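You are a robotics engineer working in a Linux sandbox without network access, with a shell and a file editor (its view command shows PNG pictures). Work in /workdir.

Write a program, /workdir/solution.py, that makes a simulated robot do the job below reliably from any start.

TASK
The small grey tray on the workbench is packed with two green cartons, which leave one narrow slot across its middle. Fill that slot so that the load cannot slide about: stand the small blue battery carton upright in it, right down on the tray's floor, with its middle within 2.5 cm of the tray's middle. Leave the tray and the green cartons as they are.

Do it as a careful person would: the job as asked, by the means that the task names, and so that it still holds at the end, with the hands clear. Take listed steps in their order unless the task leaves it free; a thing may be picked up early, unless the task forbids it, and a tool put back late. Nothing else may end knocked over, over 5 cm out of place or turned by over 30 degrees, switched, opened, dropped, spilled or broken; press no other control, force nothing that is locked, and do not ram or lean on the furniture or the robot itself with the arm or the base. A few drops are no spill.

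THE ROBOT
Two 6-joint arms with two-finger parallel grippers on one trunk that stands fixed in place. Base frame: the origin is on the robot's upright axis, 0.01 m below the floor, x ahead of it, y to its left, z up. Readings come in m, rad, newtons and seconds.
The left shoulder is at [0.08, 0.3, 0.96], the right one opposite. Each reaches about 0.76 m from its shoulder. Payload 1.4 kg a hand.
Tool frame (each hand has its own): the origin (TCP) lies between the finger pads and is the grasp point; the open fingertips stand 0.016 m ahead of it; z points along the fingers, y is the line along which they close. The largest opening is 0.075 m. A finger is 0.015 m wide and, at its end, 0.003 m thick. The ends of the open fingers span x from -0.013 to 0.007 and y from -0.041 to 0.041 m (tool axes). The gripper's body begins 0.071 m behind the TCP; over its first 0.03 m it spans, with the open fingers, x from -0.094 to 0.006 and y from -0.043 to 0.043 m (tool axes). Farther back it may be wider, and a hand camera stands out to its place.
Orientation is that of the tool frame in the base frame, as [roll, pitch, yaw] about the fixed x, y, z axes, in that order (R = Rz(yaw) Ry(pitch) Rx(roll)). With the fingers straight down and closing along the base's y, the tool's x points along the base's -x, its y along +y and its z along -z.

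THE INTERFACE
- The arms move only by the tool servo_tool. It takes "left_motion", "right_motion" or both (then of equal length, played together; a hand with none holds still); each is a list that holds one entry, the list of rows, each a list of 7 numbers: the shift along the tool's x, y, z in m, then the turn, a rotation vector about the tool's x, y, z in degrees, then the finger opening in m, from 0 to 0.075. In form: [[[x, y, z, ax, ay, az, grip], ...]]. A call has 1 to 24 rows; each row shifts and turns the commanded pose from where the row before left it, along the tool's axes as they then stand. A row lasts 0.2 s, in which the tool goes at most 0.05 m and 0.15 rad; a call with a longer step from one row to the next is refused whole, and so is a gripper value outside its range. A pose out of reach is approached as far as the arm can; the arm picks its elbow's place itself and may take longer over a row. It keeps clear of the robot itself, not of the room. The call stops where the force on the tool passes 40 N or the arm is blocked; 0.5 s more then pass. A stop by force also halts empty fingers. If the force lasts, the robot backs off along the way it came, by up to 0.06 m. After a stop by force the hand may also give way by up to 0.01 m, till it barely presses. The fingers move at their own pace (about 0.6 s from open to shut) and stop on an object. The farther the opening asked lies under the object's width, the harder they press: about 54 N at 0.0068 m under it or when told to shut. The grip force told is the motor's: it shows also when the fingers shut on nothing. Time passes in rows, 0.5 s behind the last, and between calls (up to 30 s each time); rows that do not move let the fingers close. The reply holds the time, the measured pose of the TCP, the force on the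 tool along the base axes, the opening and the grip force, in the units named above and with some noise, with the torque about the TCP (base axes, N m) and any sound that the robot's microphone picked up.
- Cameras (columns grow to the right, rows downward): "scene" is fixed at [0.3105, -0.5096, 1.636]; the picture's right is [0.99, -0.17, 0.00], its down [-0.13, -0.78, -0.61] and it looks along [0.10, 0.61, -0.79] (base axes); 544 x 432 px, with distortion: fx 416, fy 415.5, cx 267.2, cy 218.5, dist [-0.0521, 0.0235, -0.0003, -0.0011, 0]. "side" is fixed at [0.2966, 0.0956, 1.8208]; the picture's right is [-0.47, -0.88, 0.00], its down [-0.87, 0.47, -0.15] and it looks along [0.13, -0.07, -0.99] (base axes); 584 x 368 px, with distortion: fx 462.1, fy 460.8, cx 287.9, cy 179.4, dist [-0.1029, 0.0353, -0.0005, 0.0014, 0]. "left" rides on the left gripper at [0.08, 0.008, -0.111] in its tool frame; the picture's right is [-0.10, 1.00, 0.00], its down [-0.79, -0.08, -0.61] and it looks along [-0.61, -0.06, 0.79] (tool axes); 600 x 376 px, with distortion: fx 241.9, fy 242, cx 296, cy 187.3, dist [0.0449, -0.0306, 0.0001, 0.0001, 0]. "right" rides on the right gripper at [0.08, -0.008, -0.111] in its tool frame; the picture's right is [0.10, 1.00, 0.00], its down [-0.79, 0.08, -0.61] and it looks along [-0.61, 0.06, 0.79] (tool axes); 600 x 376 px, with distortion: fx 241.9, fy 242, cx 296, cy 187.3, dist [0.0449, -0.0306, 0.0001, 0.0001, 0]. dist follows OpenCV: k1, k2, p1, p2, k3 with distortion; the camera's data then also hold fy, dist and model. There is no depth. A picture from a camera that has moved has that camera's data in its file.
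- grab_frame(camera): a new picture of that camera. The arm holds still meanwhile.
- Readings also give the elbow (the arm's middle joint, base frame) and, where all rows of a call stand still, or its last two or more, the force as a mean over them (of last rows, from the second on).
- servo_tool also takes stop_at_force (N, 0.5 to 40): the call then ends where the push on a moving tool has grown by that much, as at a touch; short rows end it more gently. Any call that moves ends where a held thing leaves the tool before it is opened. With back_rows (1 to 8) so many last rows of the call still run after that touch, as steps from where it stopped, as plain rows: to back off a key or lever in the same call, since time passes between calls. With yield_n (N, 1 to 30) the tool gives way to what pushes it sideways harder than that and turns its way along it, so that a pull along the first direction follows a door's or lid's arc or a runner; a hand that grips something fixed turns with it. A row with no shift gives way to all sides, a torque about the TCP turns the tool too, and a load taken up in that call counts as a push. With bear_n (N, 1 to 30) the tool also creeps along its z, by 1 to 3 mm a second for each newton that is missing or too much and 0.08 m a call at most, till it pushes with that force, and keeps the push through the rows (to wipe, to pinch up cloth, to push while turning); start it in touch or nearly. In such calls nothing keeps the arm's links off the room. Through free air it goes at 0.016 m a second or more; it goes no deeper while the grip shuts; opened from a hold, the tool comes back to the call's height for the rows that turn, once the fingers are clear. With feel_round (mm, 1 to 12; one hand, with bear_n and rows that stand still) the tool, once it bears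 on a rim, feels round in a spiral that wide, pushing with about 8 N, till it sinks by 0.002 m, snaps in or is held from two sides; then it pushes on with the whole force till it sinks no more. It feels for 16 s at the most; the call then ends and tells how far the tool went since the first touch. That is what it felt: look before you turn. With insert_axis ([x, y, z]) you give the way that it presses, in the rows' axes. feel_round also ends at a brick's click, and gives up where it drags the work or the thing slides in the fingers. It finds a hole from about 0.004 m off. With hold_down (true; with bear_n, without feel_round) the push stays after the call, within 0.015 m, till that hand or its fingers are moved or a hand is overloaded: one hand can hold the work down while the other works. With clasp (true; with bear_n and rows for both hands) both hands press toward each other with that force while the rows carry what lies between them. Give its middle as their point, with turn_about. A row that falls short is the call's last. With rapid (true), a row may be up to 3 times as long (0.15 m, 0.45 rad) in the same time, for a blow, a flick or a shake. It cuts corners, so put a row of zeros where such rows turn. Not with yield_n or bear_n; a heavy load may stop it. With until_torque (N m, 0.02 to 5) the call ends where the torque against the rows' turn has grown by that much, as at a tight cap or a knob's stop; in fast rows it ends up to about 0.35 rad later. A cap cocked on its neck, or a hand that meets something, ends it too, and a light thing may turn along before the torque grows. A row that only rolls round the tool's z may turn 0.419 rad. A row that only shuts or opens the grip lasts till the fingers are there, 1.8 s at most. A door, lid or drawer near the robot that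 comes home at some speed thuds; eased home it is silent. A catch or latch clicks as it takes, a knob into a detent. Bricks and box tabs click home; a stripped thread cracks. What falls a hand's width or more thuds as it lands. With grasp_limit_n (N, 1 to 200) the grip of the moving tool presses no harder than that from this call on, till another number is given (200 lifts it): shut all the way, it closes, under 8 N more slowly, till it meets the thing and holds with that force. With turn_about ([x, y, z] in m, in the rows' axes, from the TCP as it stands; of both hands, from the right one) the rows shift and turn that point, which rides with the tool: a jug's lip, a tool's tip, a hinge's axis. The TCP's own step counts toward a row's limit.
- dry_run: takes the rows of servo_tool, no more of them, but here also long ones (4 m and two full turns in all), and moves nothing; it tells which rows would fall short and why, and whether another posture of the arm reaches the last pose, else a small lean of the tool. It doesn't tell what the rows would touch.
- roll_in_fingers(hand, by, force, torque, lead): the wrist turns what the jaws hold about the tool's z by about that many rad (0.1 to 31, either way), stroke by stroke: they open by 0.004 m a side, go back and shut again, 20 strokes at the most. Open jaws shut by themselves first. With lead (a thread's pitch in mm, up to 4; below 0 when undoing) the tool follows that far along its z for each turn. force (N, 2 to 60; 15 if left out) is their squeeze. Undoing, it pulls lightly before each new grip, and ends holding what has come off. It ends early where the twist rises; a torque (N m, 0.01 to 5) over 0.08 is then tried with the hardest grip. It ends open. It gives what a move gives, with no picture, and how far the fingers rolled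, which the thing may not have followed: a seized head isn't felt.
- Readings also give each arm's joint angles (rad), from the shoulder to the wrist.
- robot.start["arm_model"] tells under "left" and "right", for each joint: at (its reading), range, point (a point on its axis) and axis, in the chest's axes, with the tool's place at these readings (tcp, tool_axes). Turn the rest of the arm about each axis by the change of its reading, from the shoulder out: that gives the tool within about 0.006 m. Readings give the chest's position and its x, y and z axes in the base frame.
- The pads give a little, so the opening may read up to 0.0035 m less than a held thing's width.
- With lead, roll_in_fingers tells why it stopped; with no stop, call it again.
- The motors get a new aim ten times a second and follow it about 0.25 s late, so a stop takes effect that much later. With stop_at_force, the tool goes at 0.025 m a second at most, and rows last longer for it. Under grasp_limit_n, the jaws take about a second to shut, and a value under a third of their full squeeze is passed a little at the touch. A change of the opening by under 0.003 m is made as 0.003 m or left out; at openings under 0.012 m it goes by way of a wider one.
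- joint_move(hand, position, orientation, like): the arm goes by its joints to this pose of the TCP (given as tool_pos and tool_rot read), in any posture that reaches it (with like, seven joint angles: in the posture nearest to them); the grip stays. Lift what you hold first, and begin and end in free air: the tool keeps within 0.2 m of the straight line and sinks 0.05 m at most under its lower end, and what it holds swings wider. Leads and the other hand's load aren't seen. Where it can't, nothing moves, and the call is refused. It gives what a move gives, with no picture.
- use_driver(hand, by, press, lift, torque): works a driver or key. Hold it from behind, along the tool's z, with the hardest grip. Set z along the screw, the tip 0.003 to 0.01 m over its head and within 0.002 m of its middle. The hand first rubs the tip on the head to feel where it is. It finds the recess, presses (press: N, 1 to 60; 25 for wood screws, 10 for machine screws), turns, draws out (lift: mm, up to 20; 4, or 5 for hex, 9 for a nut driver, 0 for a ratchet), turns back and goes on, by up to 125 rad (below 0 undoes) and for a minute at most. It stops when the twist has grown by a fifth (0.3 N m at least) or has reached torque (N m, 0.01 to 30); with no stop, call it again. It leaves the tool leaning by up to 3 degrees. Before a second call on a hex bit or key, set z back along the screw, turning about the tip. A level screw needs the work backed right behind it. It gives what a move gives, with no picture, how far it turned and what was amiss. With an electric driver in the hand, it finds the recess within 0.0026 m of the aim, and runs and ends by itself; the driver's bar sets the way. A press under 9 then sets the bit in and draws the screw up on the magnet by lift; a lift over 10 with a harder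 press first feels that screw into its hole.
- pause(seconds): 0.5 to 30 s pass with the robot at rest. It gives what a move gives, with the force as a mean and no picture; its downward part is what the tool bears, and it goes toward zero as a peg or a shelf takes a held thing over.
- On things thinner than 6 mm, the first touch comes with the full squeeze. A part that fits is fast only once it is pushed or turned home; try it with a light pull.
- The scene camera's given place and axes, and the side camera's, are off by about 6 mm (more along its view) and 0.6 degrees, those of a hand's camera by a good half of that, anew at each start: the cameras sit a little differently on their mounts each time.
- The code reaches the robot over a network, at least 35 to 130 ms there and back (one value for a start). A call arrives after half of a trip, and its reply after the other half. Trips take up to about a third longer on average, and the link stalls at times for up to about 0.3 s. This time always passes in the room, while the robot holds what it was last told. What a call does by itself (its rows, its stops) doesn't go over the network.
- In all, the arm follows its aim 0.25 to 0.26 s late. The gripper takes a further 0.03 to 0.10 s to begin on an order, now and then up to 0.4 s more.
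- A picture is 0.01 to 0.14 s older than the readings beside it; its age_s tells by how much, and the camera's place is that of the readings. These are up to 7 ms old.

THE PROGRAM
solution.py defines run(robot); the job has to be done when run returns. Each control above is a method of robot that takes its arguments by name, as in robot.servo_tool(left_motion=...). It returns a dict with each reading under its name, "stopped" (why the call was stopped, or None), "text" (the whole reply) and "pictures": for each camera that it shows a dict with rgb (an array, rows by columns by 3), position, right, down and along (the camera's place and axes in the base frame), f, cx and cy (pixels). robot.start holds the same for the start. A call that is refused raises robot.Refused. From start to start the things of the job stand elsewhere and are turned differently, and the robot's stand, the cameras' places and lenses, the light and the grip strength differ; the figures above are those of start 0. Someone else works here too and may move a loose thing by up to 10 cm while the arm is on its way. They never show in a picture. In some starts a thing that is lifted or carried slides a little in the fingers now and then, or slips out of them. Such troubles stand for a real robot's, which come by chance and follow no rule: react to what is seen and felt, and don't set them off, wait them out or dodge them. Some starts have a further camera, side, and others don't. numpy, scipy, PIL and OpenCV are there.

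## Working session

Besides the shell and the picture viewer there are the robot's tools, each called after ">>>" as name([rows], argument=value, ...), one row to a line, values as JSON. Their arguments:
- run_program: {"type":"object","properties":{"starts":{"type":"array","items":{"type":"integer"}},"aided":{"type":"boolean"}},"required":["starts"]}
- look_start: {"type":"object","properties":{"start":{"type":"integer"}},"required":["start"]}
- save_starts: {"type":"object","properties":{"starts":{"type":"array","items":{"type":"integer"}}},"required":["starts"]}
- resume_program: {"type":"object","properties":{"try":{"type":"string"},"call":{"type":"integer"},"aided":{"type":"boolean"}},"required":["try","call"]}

Start 0 reads:
time: 0.0
left_tool_pos: [0.3935, 0.3002, 0.8899]
left_tool_rot: [3.133, -0.016, 3.133]
left_force: [0.0, -1.0, -0.3]
left_moment: [0.0, -0.05, -0.01]
left_width: 0.0749
left_grip_force: 0.1
left_joint angles: [0.005, 0.464, 0.0, 1.614, 1.079, 1.58, -0.003]
left_elbow: [0.1977, 0.2991, 1.1959]
right_tool_pos: [0.3972, -0.3007, 0.8841]
right_tool_rot: [3.135, 0.002, 3.14]
right_force: [0.2, -0.8, 0.5]
right_moment: [0.0, -0.01, 0.02]
right_width: 0.0749
right_grip_force: 0.1
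right_joint angles: [-0.005, 0.466, 0.0, 1.63, 1.042, 1.564, -0.003]
right_elbow: [0.1989, -0.3011, 1.1958]
chest position: [-0.0001, -0.0002, 0.9602]
chest axes: [[1.0, 0.0, 0.0], [0.0, 1.0, 0.0], [0.0, 0.0, 1.0]]
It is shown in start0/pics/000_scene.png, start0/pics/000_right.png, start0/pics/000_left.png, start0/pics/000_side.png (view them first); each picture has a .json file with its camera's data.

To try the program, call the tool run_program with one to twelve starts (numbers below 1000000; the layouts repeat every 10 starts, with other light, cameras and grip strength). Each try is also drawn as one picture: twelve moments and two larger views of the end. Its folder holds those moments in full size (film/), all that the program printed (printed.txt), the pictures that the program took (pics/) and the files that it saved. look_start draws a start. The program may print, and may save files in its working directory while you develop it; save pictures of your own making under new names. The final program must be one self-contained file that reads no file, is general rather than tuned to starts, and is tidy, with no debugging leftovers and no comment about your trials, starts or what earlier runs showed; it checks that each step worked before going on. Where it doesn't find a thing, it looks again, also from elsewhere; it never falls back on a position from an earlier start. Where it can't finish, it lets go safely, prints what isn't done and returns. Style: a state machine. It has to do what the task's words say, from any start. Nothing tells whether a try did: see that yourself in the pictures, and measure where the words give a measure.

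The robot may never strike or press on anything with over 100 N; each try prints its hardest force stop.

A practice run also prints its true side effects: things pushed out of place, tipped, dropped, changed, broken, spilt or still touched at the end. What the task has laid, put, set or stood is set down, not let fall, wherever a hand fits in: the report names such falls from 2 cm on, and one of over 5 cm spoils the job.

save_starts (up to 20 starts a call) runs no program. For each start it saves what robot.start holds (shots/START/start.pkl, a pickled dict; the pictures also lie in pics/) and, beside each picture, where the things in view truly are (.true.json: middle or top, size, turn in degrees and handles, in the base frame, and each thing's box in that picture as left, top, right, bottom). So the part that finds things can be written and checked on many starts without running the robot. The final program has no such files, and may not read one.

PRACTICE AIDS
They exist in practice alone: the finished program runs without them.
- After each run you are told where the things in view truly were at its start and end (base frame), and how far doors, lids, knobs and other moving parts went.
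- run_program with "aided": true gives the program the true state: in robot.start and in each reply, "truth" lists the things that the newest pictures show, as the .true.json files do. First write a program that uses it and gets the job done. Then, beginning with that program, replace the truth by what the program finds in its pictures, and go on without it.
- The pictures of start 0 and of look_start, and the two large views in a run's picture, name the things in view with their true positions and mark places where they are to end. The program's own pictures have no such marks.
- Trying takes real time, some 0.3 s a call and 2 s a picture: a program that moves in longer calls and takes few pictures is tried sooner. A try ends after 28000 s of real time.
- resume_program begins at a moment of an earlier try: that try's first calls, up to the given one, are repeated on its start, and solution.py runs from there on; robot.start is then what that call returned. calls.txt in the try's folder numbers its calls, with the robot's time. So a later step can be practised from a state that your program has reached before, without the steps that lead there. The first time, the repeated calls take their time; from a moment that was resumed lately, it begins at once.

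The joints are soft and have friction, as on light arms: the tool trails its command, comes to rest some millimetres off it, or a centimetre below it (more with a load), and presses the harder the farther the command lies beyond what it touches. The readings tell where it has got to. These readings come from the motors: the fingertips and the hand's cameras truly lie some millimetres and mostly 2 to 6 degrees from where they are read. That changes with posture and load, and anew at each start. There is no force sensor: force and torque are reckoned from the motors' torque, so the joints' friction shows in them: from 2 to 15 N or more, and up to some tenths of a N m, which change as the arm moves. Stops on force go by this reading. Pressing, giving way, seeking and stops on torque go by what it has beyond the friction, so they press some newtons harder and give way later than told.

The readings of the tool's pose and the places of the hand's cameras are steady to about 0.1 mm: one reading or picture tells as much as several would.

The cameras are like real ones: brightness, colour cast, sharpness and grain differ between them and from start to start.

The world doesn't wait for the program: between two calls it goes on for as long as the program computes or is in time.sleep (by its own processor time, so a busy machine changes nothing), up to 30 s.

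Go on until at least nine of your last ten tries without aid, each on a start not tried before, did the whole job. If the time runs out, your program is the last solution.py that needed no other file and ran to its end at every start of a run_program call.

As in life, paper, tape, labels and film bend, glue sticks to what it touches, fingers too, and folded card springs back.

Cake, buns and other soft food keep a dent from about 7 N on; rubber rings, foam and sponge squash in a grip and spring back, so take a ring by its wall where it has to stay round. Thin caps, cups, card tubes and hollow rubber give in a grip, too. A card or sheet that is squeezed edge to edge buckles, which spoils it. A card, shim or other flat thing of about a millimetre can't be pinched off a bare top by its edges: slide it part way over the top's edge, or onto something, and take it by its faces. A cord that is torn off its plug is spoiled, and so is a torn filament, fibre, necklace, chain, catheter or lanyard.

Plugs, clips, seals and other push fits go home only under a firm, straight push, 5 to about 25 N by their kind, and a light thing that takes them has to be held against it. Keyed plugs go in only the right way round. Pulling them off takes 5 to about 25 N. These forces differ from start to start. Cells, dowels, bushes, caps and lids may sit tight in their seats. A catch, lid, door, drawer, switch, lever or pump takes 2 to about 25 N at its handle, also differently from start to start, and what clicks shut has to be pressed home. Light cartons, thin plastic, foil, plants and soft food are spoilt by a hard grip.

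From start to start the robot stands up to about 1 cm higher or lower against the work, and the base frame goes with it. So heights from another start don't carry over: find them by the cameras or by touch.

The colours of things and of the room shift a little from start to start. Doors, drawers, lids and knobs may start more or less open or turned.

```bash
cd /workdir; ls -laR . | head -50; cat start0/pics/*.json; nproc; python3 -c "import cv2,scipy,numpy;print(cv2.__version__,scipy.__version__,numpy.__version__)"
```

```text
.:
total 16
drwxr-xr-x  4 agent agent 4096 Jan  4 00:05 .
drwxr-xr-x 22 root  root  4096 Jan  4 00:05 ..
drwxr-xr-x  2 agent agent 4096 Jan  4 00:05 pics
drwxr-xr-x  3 agent agent 4096 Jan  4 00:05 start0

./pics:
total 8
drwxr-xr-x 2 agent agent 4096 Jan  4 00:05 .
drwxr-xr-x 4 agent agent 4096 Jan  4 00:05 ..

./start0:
total 12
drwxr-xr-x 3 agent agent 4096 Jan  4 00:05 .
drwxr-xr-x 4 agent agent 4096 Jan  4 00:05 ..
drwxr-xr-x 2 agent agent 4096 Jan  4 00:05 pics

./start0/pics:
total 1304
drwxr-xr-x 2 agent agent   4096 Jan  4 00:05 .
drwxr-xr-x 3 agent agent   4096 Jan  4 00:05 ..
-rw-r--r-- 1 agent agent    277 Jan  1  1970 000_left.json
-rw-r--r-- 1 agent agent 290043 Jan  1  1970 000_left.png
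-rw-r--r-- 1 agent agent    277 Jan  1  1970 000_right.json
-rw-r--r-- 1 agent agent 306212 Jan  1  1970 000_right.png
-rw-r--r-- 1 agent agent    277 Jan  1  1970 000_scene.json
-rw-r--r-- 1 agent agent 377732 Jan  1  1970 000_scene.png
-rw-r--r-- 1 agent agent    276 Jan  1  1970 000_side.json
-rw-r--r-- 1 agent agent 329255 Jan  1  1970 000_side.png
{"position": [0.3136, 0.3081, 1.0021], "right": [0.1059, 0.9944, 0.0079], "down": [0.7955, -0.0895, 0.5994], "along": [0.5967, -0.0572, -0.8004], "f": 241.9, "cx": 296.0, "cy": 187.3, "fy": 242.0, "dist": [0.0449, -0.0306, 0.0001, 0.0001, 0], "model": "radial", "age_s": 0.086}{"position": [0.3166, -0.3096, 0.9962], "right": [-0.0959, 0.9954, 0.0067], "down": [0.7854, 0.0714, 0.6148], "along": [0.6115, 0.0642, -0.7886], "f": 241.9, "cx": 296.0, "cy": 187.3, "fy": 242.0, "dist": [0.0449, -0.0306, 0.0001, 0.0001, 0], "model": "radial", "age_s": 0.079}{"position": [0.3105, -0.5096, 1.636], "right": [0.9857, -0.1687, 0.0], "down": [-0.1331, -0.7775, -0.6147], "along": [0.1037, 0.6059, -0.7888], "f": 416.0, "cx": 267.2, "cy": 218.5, "fy": 415.5, "dist": [-0.0521, 0.0235, -0.0003, -0.0011, 0], "model": "radial", "age_s": 0.09}{"position": [0.2966, 0.0956, 1.8208], "right": [-0.4736, -0.8807, 0.0], "down": [-0.8708, 0.4682, -0.1498], "along": [0.132, -0.071, -0.9887], "f": 462.1, "cx": 287.9, "cy": 179.4, "fy": 460.8, "dist": [-0.1029, 0.0353, -0.0005, 0.0014, 0], "model": "radial", "age_s": 0.087}2
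4.12.0 1.16.1 2.3.5
```

View /workdir/start0/pics/000_scene.png

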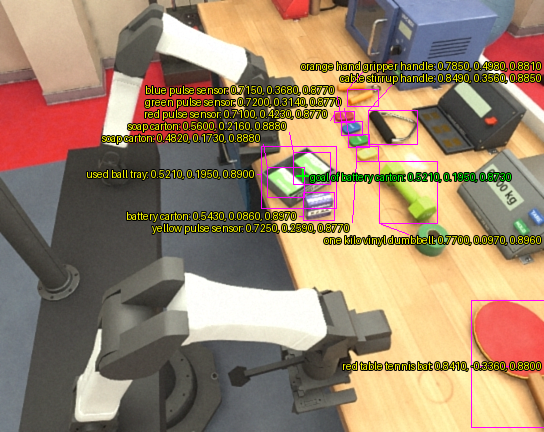

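View /workdir/start0/pics/000_right.png

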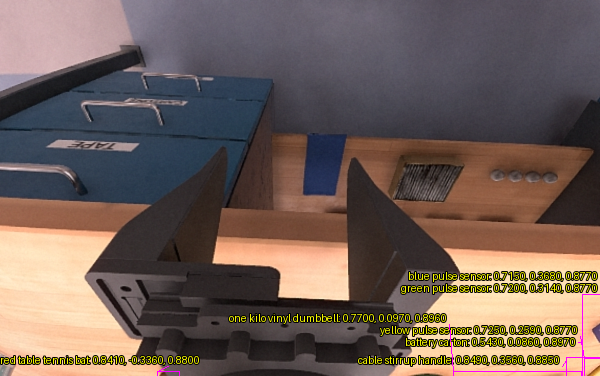

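View /workdir/start0/pics/000_left.png

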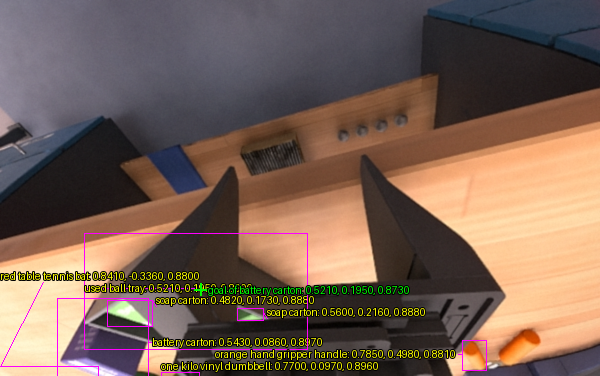

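View /workdir/start0/pics/000_side.png

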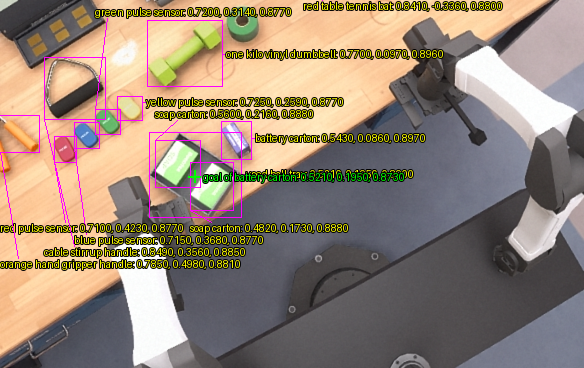

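>>> save_starts(starts=[0,1,2,3,4,5,6,7,8,9,10,11,12,13,14,15,16,17,18,19])

```text
shots/0: start.pkl, pics/000_scene.true.json, pics/000_right.true.json, pics/000_left.true.json, pics/000_side.true.json
shots/1: start.pkl, pics/000_scene.true.json, pics/000_right.true.json, pics/000_left.true.json, pics/000_side.true.json
shots/2: start.pkl, pics/000_scene.true.json, pics/000_right.true.json, pics/000_left.true.json, pics/000_side.true.json
shots/3: start.pkl, pics/000_scene.true.json, pics/000_right.true.json, pics/000_left.true.json, pics/000_side.true.json
shots/4: start.pkl, pics/000_scene.true.json, pics/000_right.true.json, pics/000_left.true.json, pics/000_side.true.json
shots/5: start.pkl, pics/000_scene.true.json, pics/000_right.true.json, pics/000_left.true.json, pics/000_side.true.json
shots/6: start.pkl, pics/000_scene.true.json, pics/000_right.true.json, pics/000_left.true.json, pics/000_side.true.json
shots/7: start.pkl, pics/000_scene.true.json, pics/000_right.true.json, pics/000_left.true.json, pics/000_side.true.json
shots/8: start.pkl, pics/000_scene.true.json, pics/000_right.true.json, pics/000_left.true.json, pics/000_side.true.json
shots/9: start.pkl, pics/000_scene.true.json, pics/000_right.true.json, pics/000_left.true.json, pics/000_side.true.json
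shots/10: start.pkl, pics/000_scene.true.json, pics/000_right.true.json, pics/000_left.true.json, pics/000_side.true.json
shots/11: start.pkl, pics/000_scene.true.json, pics/000_right.true.json, pics/000_left.true.json, pics/000_side.true.json
shots/12: start.pkl, pics/000_scene.true.json, pics/000_right.true.json, pics/000_left.true.json, pics/000_side.true.json
shots/13: start.pkl, pics/000_scene.true.json, pics/000_right.true.json, pics/000_left.true.json, pics/000_side.true.json
shots/14: start.pkl, pics/000_scene.true.json, pics/000_right.true.json, pics/000_left.true.json, pics/000_side.true.json
shots/15: start.pkl, pics/000_scene.true.json, pics/000_right.true.json, pics/000_left.true.json, pics/000_side.true.json
shots/16: start.pkl, pics/000_scene.true.json, pics/000_right.true.json, pics/000_left.true.json, pics/000_side.true.json
shots/17: start.pkl, pics/000_scene.true.json, pics/000_right.true.json, pics/000_left.true.json, pics/000_side.true.json
shots/18: start.pkl, pics/000_scene.true.json, pics/000_right.true.json, pics/000_left.true.json, pics/000_side.true.json
shots/19: start.pkl, pics/000_scene.true.json, pics/000_right.true.json, pics/000_left.true.json, pics/000_side.true.json
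```

```bash
cd /workdir; ls shots/0 shots/0/pics; cat shots/0/pics/000_scene.true.json; python3 -c "
import pickle
d=pickle.load(open('shots/0/start.pkl','rb'))
for k,v in d.items():
    if k=='pictures':
        for c,p in v.items(): print(c,{a:(b if a!='rgb' else (b.shape,b.dtype)) for a,b in p.items()})
    else: print(k,repr(v))
"
```

```text
shots/0:
pics
start.pkl

shots/0/pics:
000_left.json
000_left.png
000_left.true.json
000_right.json
000_right.png
000_right.true.json
000_scene.json
000_scene.png
000_scene.true.json
000_side.json
000_side.png
000_side.true.json
{"time_s": 0.0, "things": [{"name": "battery carton", "centre": [0.543, 0.086, 0.897], "size": [0.06, 0.03, 0.055], "yaw": 5.0, "tilt": 0, "foot_top_z": [0.87, 0.925], "box": [303, 192, 334, 220]}, {"name": "used ball tray", "top": [0.521, 0.195, 0.873], "size": [0.138, 0.098], "yaw": 29.0}, {"name": "soap carton", "centre": [0.482, 0.173, 0.888], "size": [0.08, 0.055, 0.03], "yaw": 119.0, "tilt": 0, "foot_top_z": [0.873, 0.903], "box": [267, 167, 304, 197]}, {"name": "used ball tray", "centre": [0.521, 0.195, 0.89], "size": [0.15, 0.11, 0.04], "yaw": 29.0, "tilt": 0, "foot_top_z": [0.87, 0.91], "box": [261, 146, 336, 208]}, {"name": "soap carton", "centre": [0.56, 0.216, 0.888], "size": [0.08, 0.055, 0.03], "yaw": 119.0, "tilt": 0, "foot_top_z": [0.873, 0.903], "box": [293, 152, 330, 184]}, {"name": "green pulse sensor", "centre": [0.72, 0.314, 0.877], "size": [0.034, 0.058, 0.014], "yaw": -76.0, "tilt": 0, "foot_top_z": [0.87, 0.884], "box": [348, 134, 369, 147]}, {"name": "blue pulse sensor", "centre": [0.715, 0.368, 0.877], "size": [0.034, 0.058, 0.014], "yaw": -74.0, "tilt": 0, "foot_top_z": [0.87, 0.884], "box": [341, 121, 362, 135]}, {"name": "yellow pulse sensor", "centre": [0.725, 0.259, 0.877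], "size": [0.034, 0.058, 0.014], "yaw": -73.0, "tilt": 0, "foot_top_z": [0.87, 0.884], "box": [356, 146, 378, 161]}, {"name": "red pulse sensor", "centre": [0.71, 0.423, 0.877], "size": [0.034, 0.058, 0.014], "yaw": -86.0, "tilt": 0, "foot_top_z": [0.87, 0.884], "box": [334, 111, 354, 122]}, {"name": "cable stirrup handle", "centre": [0.849, 0.356, 0.885], "size": [0.133, 0.133, 0.033], "yaw": -85.0, "tilt": 1, "foot_top_z": [0.867, 0.902], "handles": [[0.799, 0.351, 0.886]], "box": [368, 110, 417, 144]}, {"name": "one kilo vinyl dumbbell", "centre": [0.77, 0.097, 0.896], "size": [0.162, 0.062, 0.054], "yaw": -77.0, "tilt": 0, "foot_top_z": [0.87, 0.923], "handles": [[0.77, 0.097, 0.896]], "box": [379, 161, 437, 223]}, {"name": "orange hand gripper handle", "centre": [0.785, 0.498, 0.881], "moves": "turns", "axis": [0.0, 0.0, -1.0], "pivot": [0.85, 0.541, 0.881], "now": -0.0, "shut_open": [0.0, 24.0], "box": [347, 89, 378, 106]}, {"name": "red table tennis bat", "centre": [0.841, -0.336, 0.88], "size": [0.152, 0.254, 0.023], "yaw": -5.0, "tilt": 2, "foot_top_z": [0.865, 0.896], "handles": [[0.834, -0.413, 0.883]], "box": [471, 300, 547, 427]}]}stopped None
text 'time: 0.0\nleft_tool_pos: [0.3935, 0.3002, 0.8899]\nleft_tool_rot: [3.133, -0.016, 3.133]\nleft_force: [0.0, -1.0, -0.3]\nleft_moment: [0.0, -0.05, -0.01]\nleft_width: 0.0749\nleft_grip_force: 0.1\nleft_joint angles: [0.005, 0.464, 0.0, 1.614, 1.079, 1.58, -0.003]\nleft_elbow: [0.1977, 0.2991, 1.1959]\nright_tool_pos: [0.3972, -0.3007, 0.8841]\nright_tool_rot: [3.135, 0.002, 3.14]\nright_force: [0.2, -0.8, 0.5]\nright_moment: [0.0, -0.01, 0.02]\nright_width: 0.0749\nright_grip_force: 0.1\nright_joint angles: [-0.005, 0.466, 0.0, 1.63, 1.042, 1.564, -0.003]\nright_elbow: [0.1989, -0.3011, 1.1958]\nchest position: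 [-0.0001, -0.0002, 0.9602]\nchest axes: [[1.0, 0.0, 0.0], [0.0, 1.0, 0.0], [0.0, 0.0, 1.0]]'
time 0.0
left_tool_pos [0.3935, 0.3002, 0.8899]
left_tool_rot [3.133, -0.016, 3.133]
left_force [0.0, -1.0, -0.3]
left_moment [0.0, -0.05, -0.01]
left_width 0.0749
left_grip_force 0.1
left_joint angles [0.005, 0.464, 0.0, 1.614, 1.079, 1.58, -0.003]
left_elbow [0.1977, 0.2991, 1.1959]
right_tool_pos [0.3972, -0.3007, 0.8841]
right_tool_rot [3.135, 0.002, 3.14]
right_force [0.2, -0.8, 0.5]
right_moment [0.0, -0.01, 0.02]
right_width 0.0749
right_grip_force 0.1
right_joint angles [-0.005, 0.466, 0.0, 1.63, 1.042, 1.564, -0.003]
right_elbow [0.1989, -0.3011, 1.1958]
chest position [-0.0001, -0.0002, 0.9602]
chest axes [[1.0, 0.0, 0.0], [0.0, 1.0, 0.0], [0.0, 0.0, 1.0]]
scene {'position': array([ 0.3105, -0.5096,  1.636 ]), 'right': array([ 0.9857, -0.1687,  0.    ]), 'down': array([-0.1331, -0.7775, -0.6147]), 'along': array([ 0.1037,  0.6059, -0.7888]), 'f': 416.0, 'cx': 267.2, 'cy': 218.5, 'fy': 415.5, 'dist': array([-0.0521,  0.0235, -0.0003, -0.0011,  0.    ]), 'model': 'radial', 'age_s': 0.09, 'rgb': ((432, 544, 3), dtype('uint8'))}
right {'position': array([ 0.3166, -0.3096,  0.9962]), 'right': array([-0.0959,  0.9954,  0.0067]), 'down': array([0.7854, 0.0714, 0.6148]), 'along': array([ 0.6115,  0.0642, -0.7886]), 'f': 241.9, 'cx': 296.0, 'cy': 187.3, 'fy': 242.0, 'dist': array([ 0.0449, -0.0306,  0.0001,  0.0001,  0.    ]), 'model': 'radial', 'age_s': 0.079, 'rgb': ((376, 600, 3), dtype('uint8'))}
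left {'position': array([0.3136, 0.3081, 1.0021]), 'right': array([0.1059, 0.9944, 0.0079]), 'down': array([ 0.7955, -0.0895,  0.5994]), 'along': array([ 0.5967, -0.0572, -0.8004]), 'f': 241.9, 'cx': 296.0, 'cy': 187.3, 'fy': 242.0, 'dist': array([ 0.0449, -0.0306,  0.0001,  0.0001,  0.    ]), 'model': 'radial', 'age_s': 0.086, 'rgb': ((376, 600, 3), dtype('uint8'))}
side {'position': array([0.2966, 0.0956, 1.8208]), 'right': array([-0.4736, -0.8807,  0.    ]), 'down': array([-0.8708,  0.4682, -0.1498]), 'along': array([ 0.132 , -0.071 , -0.9887]), 'f': 462.1, 'cx': 287.9, 'cy': 179.4, 'fy': 460.8, 'dist': array([-0.1029,  0.0353, -0.0005,  0.0014,  0.    ]), 'model': 'radial', 'age_s': 0.087, 'rgb': ((368, 584, 3), dtype('uint8'))}
arm_model {'left': {'at': [0.00489, 0.46443, 0.0, 1.61426, 1.07914, 1.58005, -0.00314], 'range': [[-2.58309, 3.01942], [-1.53589, 2.05949], [0.0, 0.0], [0.03491, 3.05433], [-1.53589, 1.53589], [0.03491, 3.10669], [-2.05949, 2.05949]], 'point': [[0.06, 0.3, -0.0409], [0.08, 0.2999, 0.0], [0.08, 0.2999, 0.0], [0.1982, 0.2993, 0.236], [0.4415, 0.2981, 0.1693], [0.4798, 0.298, 0.0947], [0.4397, 0.2985, 0.06]], 'axis': [[0.0, 0.0, -1.0], [0.0049, 1.0, 0.0], [0.0, 0.0, 0.0], [0.0049, 1.0, 0.0], [0.0049, 1.0, 0.0], [0.9999, -0.0049, -0.0162], [0.0162, -0.0093, 0.9998]], 'slides': [False, False, False, False, False, False, False], 'tcp': [0.3936, 0.3001, -0.0702], 'tool_axes': [[-0.9998, 0.0079, 0.0163], [0.0081, 0.9999, 0.0092], [-0.0162, 0.0093, -0.9998]]}, 'right': {'at': [-0.00489, 0.4667, 0.0, 1.63066, 1.04283, 1.56399, -0.00384], 'range': [[-2.58309, 3.01942], [-1.53589, 2.05949], [0.0, 0.0], [0.03491, 3.05433], [-1.53589, 1.53589], [0.03491, 3.10669], [-2.05949, 2.05949]], 'point': [[0.06, -0.3, -0.0409], [0.08, -0.3001, 0.0], [0.08, -0.3001,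 0.0], [0.1988, -0.3007, 0.2358], [0.4407, -0.3019, 0.1645], [0.4803, -0.3021, 0.0906], [0.4409, -0.3017, 0.0552]], 'axis': [[0.0, 0.0, 1.0], [0.005, 1.0, 0.0], [0.0, 0.0, 0.0], [0.005, 1.0, 0.0], [0.005, 1.0, 0.0], [-1.0, 0.005, -0.0015], [0.0015, 0.0067, -1.0]], 'slides': [False, False, False, False, False, False, False], 'tcp': [0.3971, -0.3007, -0.0758], 'tool_axes': [[-1.0, 0.0011, -0.0015], [0.0011, 1.0, 0.0067], [0.0015, 0.0067, -1.0]]}}
```

```bash
cd /workdir; cat > show.py <<'E'
import json,pickle,glob,sys
for s in range(20):
    d=pickle.load(open(f'shots/{s}/start.pkl','rb'))
    T={}
    for f in glob.glob(f'shots/{s}/pics/*.true.json'):
        for t in json.load(open(f))['things']:
            if 'centre' in t: T[(t['name'],tuple(t['centre']))]=t
    print('==',s,list(d['pictures']),d['left_tool_pos'],d['right_tool_pos'],d['chest position'], [ (c,p['position'],p['rgb'].shape,p['f']) for c,p in d['pictures'].items() if c in('scene','side')])
    for k,t in T.items():
        if any(w in k[0] for w in('carton','tray')): print('   ',t['name'],t['centre'],t['size'],t['yaw'],t['tilt'],t['foot_top_z'])
    print('     others',[(k[0],k[1][:2]) for k in T if not any(w in k[0] for w in('carton','tray'))])
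E
python3 show.py
```

```text
== 0 ['scene', 'right', 'left', 'side'] [0.3935, 0.3002, 0.8899] [0.3972, -0.3007, 0.8841] [-0.0001, -0.0002, 0.9602] [('scene', array([ 0.3105, -0.5096,  1.636 ]), (432, 544, 3), 416.0), ('side', array([0.2966, 0.0956, 1.8208]), (368, 584, 3), 462.1)]
    battery carton [0.543, 0.086, 0.897] [0.06, 0.03, 0.055] 5.0 0 [0.87, 0.925]
    soap carton [0.482, 0.173, 0.888] [0.08, 0.055, 0.03] 119.0 0 [0.873, 0.903]
    used ball tray [0.521, 0.195, 0.89] [0.15, 0.11, 0.04] 29.0 0 [0.87, 0.91]
    soap carton [0.56, 0.216, 0.888] [0.08, 0.055, 0.03] 119.0 0 [0.873, 0.903]
     others [('green pulse sensor', (0.72, 0.314)), ('blue pulse sensor', (0.715, 0.368)), ('yellow pulse sensor', (0.725, 0.259)), ('red pulse sensor', (0.71, 0.423)), ('cable stirrup handle', (0.849, 0.356)), ('one kilo vinyl dumbbell', (0.77, 0.097)), ('orange hand gripper handle', (0.785, 0.498)), ('red table tennis bat', (0.841, -0.336))]
== 1 ['scene', 'right', 'left', 'side'] [0.3072, 0.3007, 0.8852] [0.3971, -0.3031, 0.8843] [-0.0001, -0.0002, 0.96] [('scene', array([ 0.1725, -0.453 ,  1.6584]), (432, 544, 3), 498.8), ('side', array([0.1687, 0.088 , 2.1671]), (368, 584, 3), 462.1)]
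    battery carton [0.529, -0.105, 0.897] [0.06, 0.03, 0.055] 3.0 0 [0.869, 0.924]
    soap carton [0.457, 0.084, 0.887] [0.08, 0.055, 0.03] 68.0 0 [0.872, 0.902]
    used ball tray [0.498, 0.067, 0.889] [0.15, 0.11, 0.04] -22.0 0 [0.869, 0.909]
    soap carton [0.539, 0.05, 0.887] [0.08, 0.055, 0.03] 68.0 0 [0.872, 0.902]
     others [('blue pulse sensor', (0.696, 0.307)), ('red pulse sensor', (0.693, 0.362)), ('green pulse sensor', (0.699, 0.252)), ('yellow pulse sensor', (0.702, 0.197)), ('red table tennis bat', (0.797, -0.401)), ('green tape roll', (0.808, -0.152))]
== 2 ['scene', 'right', 'left', 'side'] [0.3071, 0.3004, 0.8852] [0.397, -0.3005, 0.8843] [0.0, 0.0, 0.9601] [('scene', array([0.0427, 0.4324, 1.6058]), (432, 544, 3), 430.6), ('side', array([ 0.1566, -0.1499,  2.1561]), (368, 584, 3), 462.1)]
    battery carton [0.481, -0.14, 0.895] [0.06, 0.03, 0.055] 1.0 0 [0.868, 0.923]
    soap carton [0.496, 0.097, 0.886] [0.08, 0.055, 0.03] -137.0 0 [0.871, 0.901]
    used ball tray [0.526, 0.064, 0.888] [0.15, 0.11, 0.04] 133.0 0 [0.868, 0.908]
    soap carton [0.556, 0.031, 0.886] [0.08, 0.055, 0.03] -137.0 0 [0.871, 0.901]
     others [('green tape roll', (0.778, -0.179)), ('red table tennis bat', (0.781, -0.426)), ('blue pulse sensor', (0.708, 0.285)), ('red pulse sensor', (0.707, 0.34)), ('green pulse sensor', (0.709, 0.23)), ('yellow pulse sensor', (0.71, 0.175))]
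== 3 ['scene', 'right', 'left', 'side'] [0.3962, 0.2972, 0.886] [0.3984, -0.2995, 0.8855] [0.0, 0.0001, 0.9599] [('scene', array([ 0.5571, -0.4571,  1.6488]), (432, 544, 3), 556.3), ('side', array([ 0.1362, -0.14  ,  2.133 ]), (368, 584, 3), 462.1)]
    battery carton [0.472, -0.141, 0.89] [0.06, 0.03, 0.055] -1.0 0 [0.862, 0.917]
    soap carton [0.488, 0.153, 0.88] [0.08, 0.055, 0.03] 5.0 0 [0.865, 0.895]
    used ball tray [0.492, 0.109, 0.882] [0.15, 0.11, 0.04] -85.0 0 [0.862, 0.902]
    soap carton [0.496, 0.064, 0.88] [0.08, 0.055, 0.03] 5.0 0 [0.865, 0.895]
     others [('red pulse sensor', (0.713, 0.312)), ('blue pulse sensor', (0.713, 0.257)), ('green pulse sensor', (0.712, 0.202)), ('yellow pulse sensor', (0.711, 0.147)), ('red table tennis bat', (0.762, -0.456)), ('orange hand gripper handle', (0.796, 0.379)), ('green tape roll', (0.804, -0.209)), ('cable stirrup handle', (0.845, 0.23)), ('orange hand gripper', (0.815, 0.427)), ('one kilo vinyl dumbbell', (0.738, -0.018))]
== 4 ['scene', 'right', 'left', 'side'] [0.3973, 0.3024, 0.8867] [0.3988, -0.2995, 0.8852] [-0.0001, -0.0003, 0.96] [('scene', array([ 0.5396, -0.5146,  1.6252]), (432, 544, 3), 556.3), ('side', array([0.1204, 0.0582, 1.7633]), (368, 584, 3), 462.1)]
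    battery carton [0.459, -0.103, 0.891] [0.06, 0.03, 0.055] -7.0 0 [0.864, 0.919]
    soap carton [0.53, 0.097, 0.882] [0.08, 0.055, 0.03] -146.0 0 [0.867, 0.897]
    used ball tray [0.554, 0.061, 0.884] [0.15, 0.11, 0.04] 124.0 0 [0.864, 0.904]
    soap carton [0.579, 0.024, 0.882] [0.08, 0.055, 0.03] -146.0 0 [0.867, 0.897]
     others [('green tape roll', (0.649, -0.261)), ('red pulse sensor', (0.747, 0.252)), ('blue pulse sensor', (0.74, 0.197)), ('green pulse sensor', (0.734, 0.142)), ('red table tennis bat', (0.718, -0.518)), ('yellow pulse sensor', (0.728, 0.088)), ('one kilo vinyl dumbbell', (0.738, -0.08)), ('orange hand gripper handle', (0.836, 0.31))]
== 5 ['scene', 'right', 'left', 'side'] [0.3939, 0.3016, 0.8883] [0.3964, -0.3028, 0.8842] [-0.0, -0.0, 0.96] [('scene', array([ 0.3053, -0.5072,  1.6159]), (432, 544, 3), 414.7), ('side', array([0.651 , 0.0793, 1.7965]), (368, 584, 3), 462.1)]
    battery carton [0.592, -0.042, 0.88] [0.06, 0.03, 0.055] -2.0 0 [0.852, 0.907]
    soap carton [0.536, 0.225, 0.87] [0.08, 0.055, 0.03] 41.0 0 [0.855, 0.885]
    used ball tray [0.565, 0.192, 0.872] [0.15, 0.11, 0.04] -49.0 0 [0.852, 0.892]
    soap carton [0.594, 0.158, 0.87] [0.08, 0.055, 0.03] 41.0 0 [0.855, 0.885]
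     others [('blue pulse sensor', (0.762, 0.286)), ('red pulse sensor', (0.764, 0.341)), ('green pulse sensor', (0.76, 0.231)), ('yellow pulse sensor', (0.757, 0.176)), ('red table tennis bat', (0.795, -0.428)), ('green tape roll', (0.827, -0.182))]
== 6 ['scene', 'right', 'left', 'side'] [0.3977, 0.3026, 0.8852] [0.3965, -0.303, 0.8842] [-0.0002, 0.0002, 0.9601] [('scene', array([-0.0822, -0.819 ,  2.226 ]), (432, 544, 3), 556.3), ('side', array([1.6680e-01, 8.0000e-04, 1.7732e+00]), (368, 584, 3), 462.1)]
    battery carton [0.492, 0.02, 0.882] [0.06, 0.03, 0.055] 4.0 0 [0.855, 0.91]
    soap carton [0.484, 0.19, 0.873] [0.08, 0.055, 0.03] 40.0 0 [0.858, 0.888]
    used ball tray [0.513, 0.156, 0.875] [0.15, 0.11, 0.04] -50.0 0 [0.855, 0.895]
    soap carton [0.541, 0.123, 0.873] [0.08, 0.055, 0.03] 40.0 0 [0.858, 0.888]
     others [('blue pulse sensor', (0.726, 0.344)), ('green pulse sensor', (0.729, 0.289)), ('red pulse sensor', (0.722, 0.399)), ('yellow pulse sensor', (0.733, 0.235)), ('cable stirrup handle', (0.86, 0.329)), ('orange hand gripper handle', (0.799, 0.473)), ('one kilo vinyl dumbbell', (0.774, 0.072)), ('red table tennis bat', (0.835, -0.362))]
== 7 ['scene', 'right', 'left', 'side'] [0.3996, 0.3006, 0.8853] [0.3975, -0.2977, 0.8843] [-0.0001, 0.0001, 0.9598] [('scene', array([ 0.7958, -0.5676,  1.4948]), (432, 544, 3), 556.3), ('side', array([0.3752, 0.0451, 1.8386]), (368, 584, 3), 462.1)]
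    battery carton [0.539, 0.076, 0.895] [0.06, 0.03, 0.055] 7.0 0 [0.867, 0.922]
    soap carton [0.503, 0.229, 0.885] [0.08, 0.055, 0.03] -62.0 0 [0.87, 0.9]
    used ball tray [0.542, 0.249, 0.887] [0.15, 0.11, 0.04] -152.0 0 [0.867, 0.907]
    soap carton [0.581, 0.27, 0.885] [0.08, 0.055, 0.03] -62.0 0 [0.87, 0.9]
     others [('green pulse sensor', (0.719, 0.344)), ('yellow pulse sensor', (0.726, 0.289)), ('blue pulse sensor', (0.713, 0.398)), ('red pulse sensor', (0.707, 0.453)), ('one kilo vinyl dumbbell', (0.774, 0.128)), ('cable stirrup handle', (0.848, 0.389)), ('green tape roll', (0.758, -0.065)), ('orange hand gripper handle', (0.78, 0.53))]
== 8 ['scene', 'right', 'left', 'side'] [0.3978, 0.3005, 0.8865] [0.3974, -0.3, 0.8849] [-0.0, 0.0, 0.9601] [('scene', array([0.774 , 0.4685, 1.6065]), (432, 544, 3), 537.4), ('side', array([0.2866, 0.085 , 1.8094]), (368, 584, 3), 462.1)]
    battery carton [0.538, 0.025, 0.893] [0.06, 0.03, 0.055] 1.0 0 [0.866, 0.921]
    soap carton [0.546, 0.243, 0.884] [0.08, 0.055, 0.03] 30.0 0 [0.869, 0.899]
    used ball tray [0.568, 0.204, 0.886] [0.15, 0.11, 0.04] -60.0 0 [0.866, 0.906]
    soap carton [0.59, 0.165, 0.884] [0.08, 0.055, 0.03] 30.0 0 [0.869, 0.899]
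     others [('blue pulse sensor', (0.742, 0.331)), ('green pulse sensor', (0.743, 0.276)), ('red pulse sensor', (0.741, 0.386)), ('yellow pulse sensor', (0.744, 0.221)), ('green tape roll', (0.715, -0.135)), ('red table tennis bat', (0.817, -0.381)), ('cable stirrup handle', (0.875, 0.308))]
== 9 ['scene', 'right', 'left', 'side'] [0.3986, 0.2967, 0.8852] [0.3973, -0.2991, 0.8843] [0.0001, -0.0, 0.9599] [('scene', array([0.7314, 0.5846, 1.4885]), (432, 544, 3), 556.3), ('side', array([ 0.3466, -0.0757,  1.8044]), (368, 584, 3), 462.1)]
    battery carton [0.595, -0.1, 0.883] [0.06, 0.03, 0.055] 1.0 0 [0.856, 0.911]
    soap carton [0.512, 0.086, 0.874] [0.08, 0.055, 0.03] -105.0 0 [0.859, 0.889]
    used ball tray [0.555, 0.075, 0.876] [0.15, 0.11, 0.04] 165.0 0 [0.856, 0.896]
    soap carton [0.598, 0.063, 0.874] [0.08, 0.055, 0.03] -105.0 0 [0.859, 0.889]
     others [('blue pulse sensor', (0.746, 0.299)), ('red pulse sensor', (0.745, 0.354)), ('green pulse sensor', (0.747, 0.244)), ('yellow pulse sensor', (0.748, 0.189)), ('red table tennis bat', (0.82, -0.412)), ('cable stirrup handle', (0.879, 0.277)), ('orange hand gripper handle', (0.825, 0.424))]
== 10 ['scene', 'right', 'left', 'side'] [0.396, 0.3008, 0.8905] [0.398, -0.2998, 0.8854] [-0.0, -0.0, 0.96] [('scene', array([ 0.9074, -0.33  ,  1.5957]), (432, 544, 3), 556.3), ('side', array([ 0.2781, -0.0988,  1.803 ]), (368, 584, 3), 452.0)]
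    battery carton [0.543, 0.086, 0.89] [0.06, 0.03, 0.055] 5.0 0 [0.862, 0.917]
    soap carton [0.482, 0.173, 0.88] [0.08, 0.055, 0.03] 119.0 0 [0.865, 0.895]
    used ball tray [0.521, 0.195, 0.882] [0.15, 0.11, 0.04] 29.0 0 [0.862, 0.902]
    soap carton [0.56, 0.216, 0.88] [0.08, 0.055, 0.03] 119.0 0 [0.865, 0.895]
     others [('green pulse sensor', (0.72, 0.314)), ('blue pulse sensor', (0.715, 0.368)), ('yellow pulse sensor', (0.725, 0.259)), ('red pulse sensor', (0.71, 0.423)), ('cable stirrup handle', (0.849, 0.356)), ('one kilo vinyl dumbbell', (0.77, 0.097)), ('orange hand gripper handle', (0.785, 0.498)), ('red table tennis bat', (0.841, -0.336))]
== 11 ['scene', 'right', 'left', 'side'] [0.3977, 0.2992, 0.8853] [0.3971, -0.2995, 0.8844] [-0.0001, 0.0, 0.9598] [('scene', array([ 0.162 , -0.6929,  1.8837]), (432, 544, 3), 556.3), ('side', array([0.4454, 0.0576, 1.8075]), (368, 584, 3), 462.1)]
    battery carton [0.529, -0.105, 0.881] [0.06, 0.03, 0.055] 3.0 0 [0.854, 0.909]
    soap carton [0.457, 0.084, 0.872] [0.08, 0.055, 0.03] 68.0 0 [0.857, 0.887]
    used ball tray [0.498, 0.067, 0.874] [0.15, 0.11, 0.04] -22.0 0 [0.854, 0.894]
    soap carton [0.539, 0.05, 0.872] [0.08, 0.055, 0.03] 68.0 0 [0.857, 0.887]
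     others [('blue pulse sensor', (0.696, 0.307)), ('red pulse sensor', (0.693, 0.362)), ('green pulse sensor', (0.699, 0.252)), ('yellow pulse sensor', (0.702, 0.197)), ('cable stirrup handle', (0.83, 0.29)), ('orange hand gripper handle', (0.77, 0.435)), ('red table tennis bat', (0.797, -0.401)), ('orange hand gripper', (0.785, 0.483)), ('one kilo vinyl dumbbell', (0.742, 0.034)), ('green tape roll', (0.808, -0.152))]
== 12 ['scene', 'right', 'left', 'side'] [0.3981, 0.2995, 0.8856] [0.3973, -0.3, 0.8841] [-0.0001, -0.0, 0.9601] [('scene', array([0.2708, 0.4232, 1.6728]), (432, 544, 3), 436.2), ('side', array([ 0.5213, -0.1572,  1.7916]), (368, 584, 3), 462.1)]
    battery carton [0.481, -0.14, 0.885] [0.06, 0.03, 0.055] 1.0 0 [0.857, 0.912]
    soap carton [0.496, 0.097, 0.875] [0.08, 0.055, 0.03] -137.0 0 [0.86, 0.89]
    used ball tray [0.526, 0.064, 0.877] [0.15, 0.11, 0.04] 133.0 0 [0.857, 0.897]
    soap carton [0.556, 0.031, 0.875] [0.08, 0.055, 0.03] -137.0 0 [0.86, 0.89]
     others [('blue pulse sensor', (0.708, 0.285)), ('red pulse sensor', (0.707, 0.34)), ('green pulse sensor', (0.709, 0.23)), ('yellow pulse sensor', (0.71, 0.175)), ('green tape roll', (0.778, -0.179)), ('red table tennis bat', (0.781, -0.426)), ('orange hand gripper handle', (0.788, 0.41)), ('cable stirrup handle', (0.841, 0.262)), ('orange hand gripper', (0.804, 0.458)), ('one kilo vinyl dumbbell', (0.743, 0.011))]
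== 13 ['scene', 'right', 'left', 'side'] [0.3962, 0.2999, 0.8848] [0.3978, -0.3033, 0.8842] [0.0001, -0.0001, 0.96] [('scene', array([ 0.2171, -0.4546,  1.6474]), (432, 544, 3), 465.9), ('side', array([0.181 , 0.1531, 1.771 ]), (368, 584, 3), 462.1)]
    battery carton [0.472, -0.141, 0.884] [0.06, 0.03, 0.055] -1.0 0 [0.856, 0.911]
    soap carton [0.488, 0.153, 0.874] [0.08, 0.055, 0.03] 5.0 0 [0.859, 0.889]
    used ball tray [0.492, 0.109, 0.876] [0.15, 0.11, 0.04] -85.0 0 [0.856, 0.896]
    soap carton [0.496, 0.064, 0.874] [0.08, 0.055, 0.03] 5.0 0 [0.859, 0.889]
     others [('red pulse sensor', (0.713, 0.312)), ('blue pulse sensor', (0.713, 0.257)), ('green pulse sensor', (0.712, 0.202)), ('yellow pulse sensor', (0.711, 0.147)), ('red table tennis bat', (0.762, -0.456)), ('orange hand gripper handle', (0.796, 0.379)), ('cable stirrup handle', (0.845, 0.23)), ('green tape roll', (0.804, -0.209)), ('orange hand gripper', (0.815, 0.427)), ('one kilo vinyl dumbbell', (0.738, -0.018))]
== 14 ['scene', 'right', 'left', 'side'] [0.3976, 0.2963, 0.8864] [0.3988, -0.2993, 0.8853] [-0.0, 0.0, 0.9602] [('scene', array([0.1777, 0.5276, 1.5564]), (432, 544, 3), 455.2), ('side', array([ 0.295 , -0.0806,  1.8069]), (368, 584, 3), 462.1)]
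    battery carton [0.459, -0.103, 0.89] [0.06, 0.03, 0.055] -7.0 0 [0.862, 0.917]
    soap carton [0.53, 0.097, 0.88] [0.08, 0.055, 0.03] -146.0 0 [0.865, 0.895]
    used ball tray [0.554, 0.061, 0.882] [0.15, 0.11, 0.04] 124.0 0 [0.862, 0.902]
    soap carton [0.579, 0.024, 0.88] [0.08, 0.055, 0.03] -146.0 0 [0.865, 0.895]
     others [('green tape roll', (0.649, -0.261)), ('red pulse sensor', (0.747, 0.252)), ('blue pulse sensor', (0.74, 0.197)), ('green pulse sensor', (0.734, 0.142)), ('red table tennis bat', (0.718, -0.518)), ('yellow pulse sensor', (0.728, 0.088)), ('one kilo vinyl dumbbell', (0.738, -0.08)), ('orange hand gripper handle', (0.836, 0.31))]
== 15 ['scene', 'right', 'left', 'side'] [0.394, 0.3018, 0.8884] [0.3964, -0.3028, 0.8841] [0.0, -0.0001, 0.96] [('scene', array([ 0.5096, -0.5316,  1.6429]), (432, 544, 3), 556.3), ('side', array([0.5531, 0.1842, 1.8168]), (368, 584, 3), 462.1)]
    battery carton [0.592, -0.042, 0.896] [0.06, 0.03, 0.055] -2.0 0 [0.868, 0.923]
    soap carton [0.536, 0.225, 0.886] [0.08, 0.055, 0.03] 41.0 0 [0.871, 0.901]
    used ball tray [0.565, 0.192, 0.888] [0.15, 0.11, 0.04] -49.0 0 [0.868, 0.908]
    soap carton [0.594, 0.158, 0.886] [0.08, 0.055, 0.03] 41.0 0 [0.871, 0.901]
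     others [('blue pulse sensor', (0.762, 0.286)), ('red pulse sensor', (0.764, 0.341)), ('green pulse sensor', (0.76, 0.231)), ('yellow pulse sensor', (0.757, 0.176)), ('red table tennis bat', (0.795, -0.428)), ('green tape roll', (0.827, -0.182))]
== 16 ['scene', 'right', 'left', 'side'] [0.3979, 0.2989, 0.8864] [0.3968, -0.3002, 0.8853] [-0.0, 0.0, 0.9601] [('scene', array([ 0.1197, -0.4612,  1.5792]), (432, 544, 3), 451.9), ('side', array([0.207 , 0.1074, 1.7714]), (368, 584, 3), 462.1)]
    battery carton [0.492, 0.02, 0.881] [0.06, 0.03, 0.055] 4.0 0 [0.853, 0.908]
    soap carton [0.484, 0.19, 0.871] [0.08, 0.055, 0.03] 40.0 0 [0.856, 0.886]
    used ball tray [0.513, 0.156, 0.873] [0.15, 0.11, 0.04] -50.0 0 [0.853, 0.893]
    soap carton [0.541, 0.123, 0.871] [0.08, 0.055, 0.03] 40.0 0 [0.856, 0.886]
     others [('blue pulse sensor', (0.726, 0.344)), ('green pulse sensor', (0.729, 0.289)), ('red pulse sensor', (0.722, 0.399)), ('yellow pulse sensor', (0.733, 0.235)), ('cable stirrup handle', (0.86, 0.329)), ('orange hand gripper handle', (0.799, 0.473)), ('one kilo vinyl dumbbell', (0.774, 0.072)), ('red table tennis bat', (0.835, -0.362))]
== 17 ['scene', 'right', 'left', 'side'] [0.3996, 0.3024, 0.8867] [0.3974, -0.3002, 0.8856] [0.0, 0.0001, 0.96] [('scene', array([ 0.5761, -0.438 ,  1.6822]), (432, 544, 3), 556.3), ('side', array([0.3748, 0.2802, 1.7748]), (368, 584, 3), 462.1)]
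    battery carton [0.539, 0.076, 0.882] [0.06, 0.03, 0.055] 7.0 0 [0.855, 0.91]
    soap carton [0.503, 0.229, 0.873] [0.08, 0.055, 0.03] -62.0 0 [0.858, 0.888]
    used ball tray [0.542, 0.249, 0.875] [0.15, 0.11, 0.04] -152.0 0 [0.855, 0.895]
    soap carton [0.581, 0.27, 0.873] [0.08, 0.055, 0.03] -62.0 0 [0.858, 0.888]
     others [('green pulse sensor', (0.719, 0.344)), ('yellow pulse sensor', (0.726, 0.289)), ('blue pulse sensor', (0.713, 0.398)), ('red pulse sensor', (0.707, 0.453)), ('one kilo vinyl dumbbell', (0.774, 0.128)), ('cable stirrup handle', (0.848, 0.389)), ('green tape roll', (0.758, -0.065)), ('orange hand gripper handle', (0.78, 0.53))]
== 18 ['scene', 'right', 'left', 'side'] [0.3975, 0.3027, 0.8856] [0.3974, -0.3021, 0.8845] [0.0001, -0.0001, 0.96] [('scene', array([ 0.2846, -0.4276,  1.6627]), (432, 544, 3), 404.0), ('side', array([0.5306, 0.1358, 1.8023]), (368, 584, 3), 462.1)]
    battery carton [0.538, 0.025, 0.878] [0.06, 0.03, 0.055] 1.0 0 [0.85, 0.905]
    soap carton [0.546, 0.243, 0.868] [0.08, 0.055, 0.03] 30.0 0 [0.853, 0.883]
    used ball tray [0.568, 0.204, 0.87] [0.15, 0.11, 0.04] -60.0 0 [0.85, 0.89]
    soap carton [0.59, 0.165, 0.868] [0.08, 0.055, 0.03] 30.0 0 [0.853, 0.883]
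     others [('blue pulse sensor', (0.742, 0.331)), ('green pulse sensor', (0.743, 0.276)), ('red pulse sensor', (0.741, 0.386)), ('yellow pulse sensor', (0.744, 0.221)), ('green tape roll', (0.715, -0.135)), ('red table tennis bat', (0.817, -0.381)), ('cable stirrup handle', (0.875, 0.308))]
== 19 ['scene', 'right', 'left', 'side'] [0.3988, 0.2971, 0.8852] [0.3972, -0.299, 0.8843] [-0.0, -0.0002, 0.96] [('scene', array([0.5326, 0.4646, 1.659 ]), (432, 544, 3), 556.3), ('side', array([ 0.1956, -0.0705,  1.7606]), (368, 584, 3), 462.1)]
    battery carton [0.595, -0.1, 0.88] [0.06, 0.03, 0.055] 1.0 0 [0.853, 0.908]
    soap carton [0.512, 0.086, 0.871] [0.08, 0.055, 0.03] -105.0 0 [0.856, 0.886]
    used ball tray [0.555, 0.075, 0.873] [0.15, 0.11, 0.04] 165.0 0 [0.853, 0.893]
    soap carton [0.598, 0.063, 0.871] [0.08, 0.055, 0.03] -105.0 0 [0.856, 0.886]
     others [('blue pulse sensor', (0.746, 0.299)), ('red pulse sensor', (0.745, 0.354)), ('green pulse sensor', (0.747, 0.244)), ('yellow pulse sensor', (0.748, 0.189)), ('red table tennis bat', (0.82, -0.412)), ('cable stirrup handle', (0.879, 0.277)), ('orange hand gripper handle', (0.825, 0.424))]
```

```bash
cd /workdir; cat > mont.py <<'E'
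import pickle,numpy as np,cv2
for g in range(4):
  for cam in ['scene']:
    ims=[]
    for s in range(g*6,min(20,g*6+6)):
        d=pickle.load(open(f'shots/{s}/start.pkl','rb'))
        c=np.zeros((480,660,3),np.uint8)
        im=d['pictures'][cam]['rgb'][:480,:660,::-1]; c[:im.shape[0],:im.shape[1]]=im
        cv2.putText(c,str(s),(5,25),0,1,(0,255,255),2); ims.append(c)
    while len(ims)<6: ims.append(ims[0]*0)
    cv2.imwrite(f'/tmp/m_{cam}{g}.png',np.vstack([np.hstack(ims[:3]),np.hstack(ims[3:])]))
E
python3 mont.py
```

```text
(no output)
```

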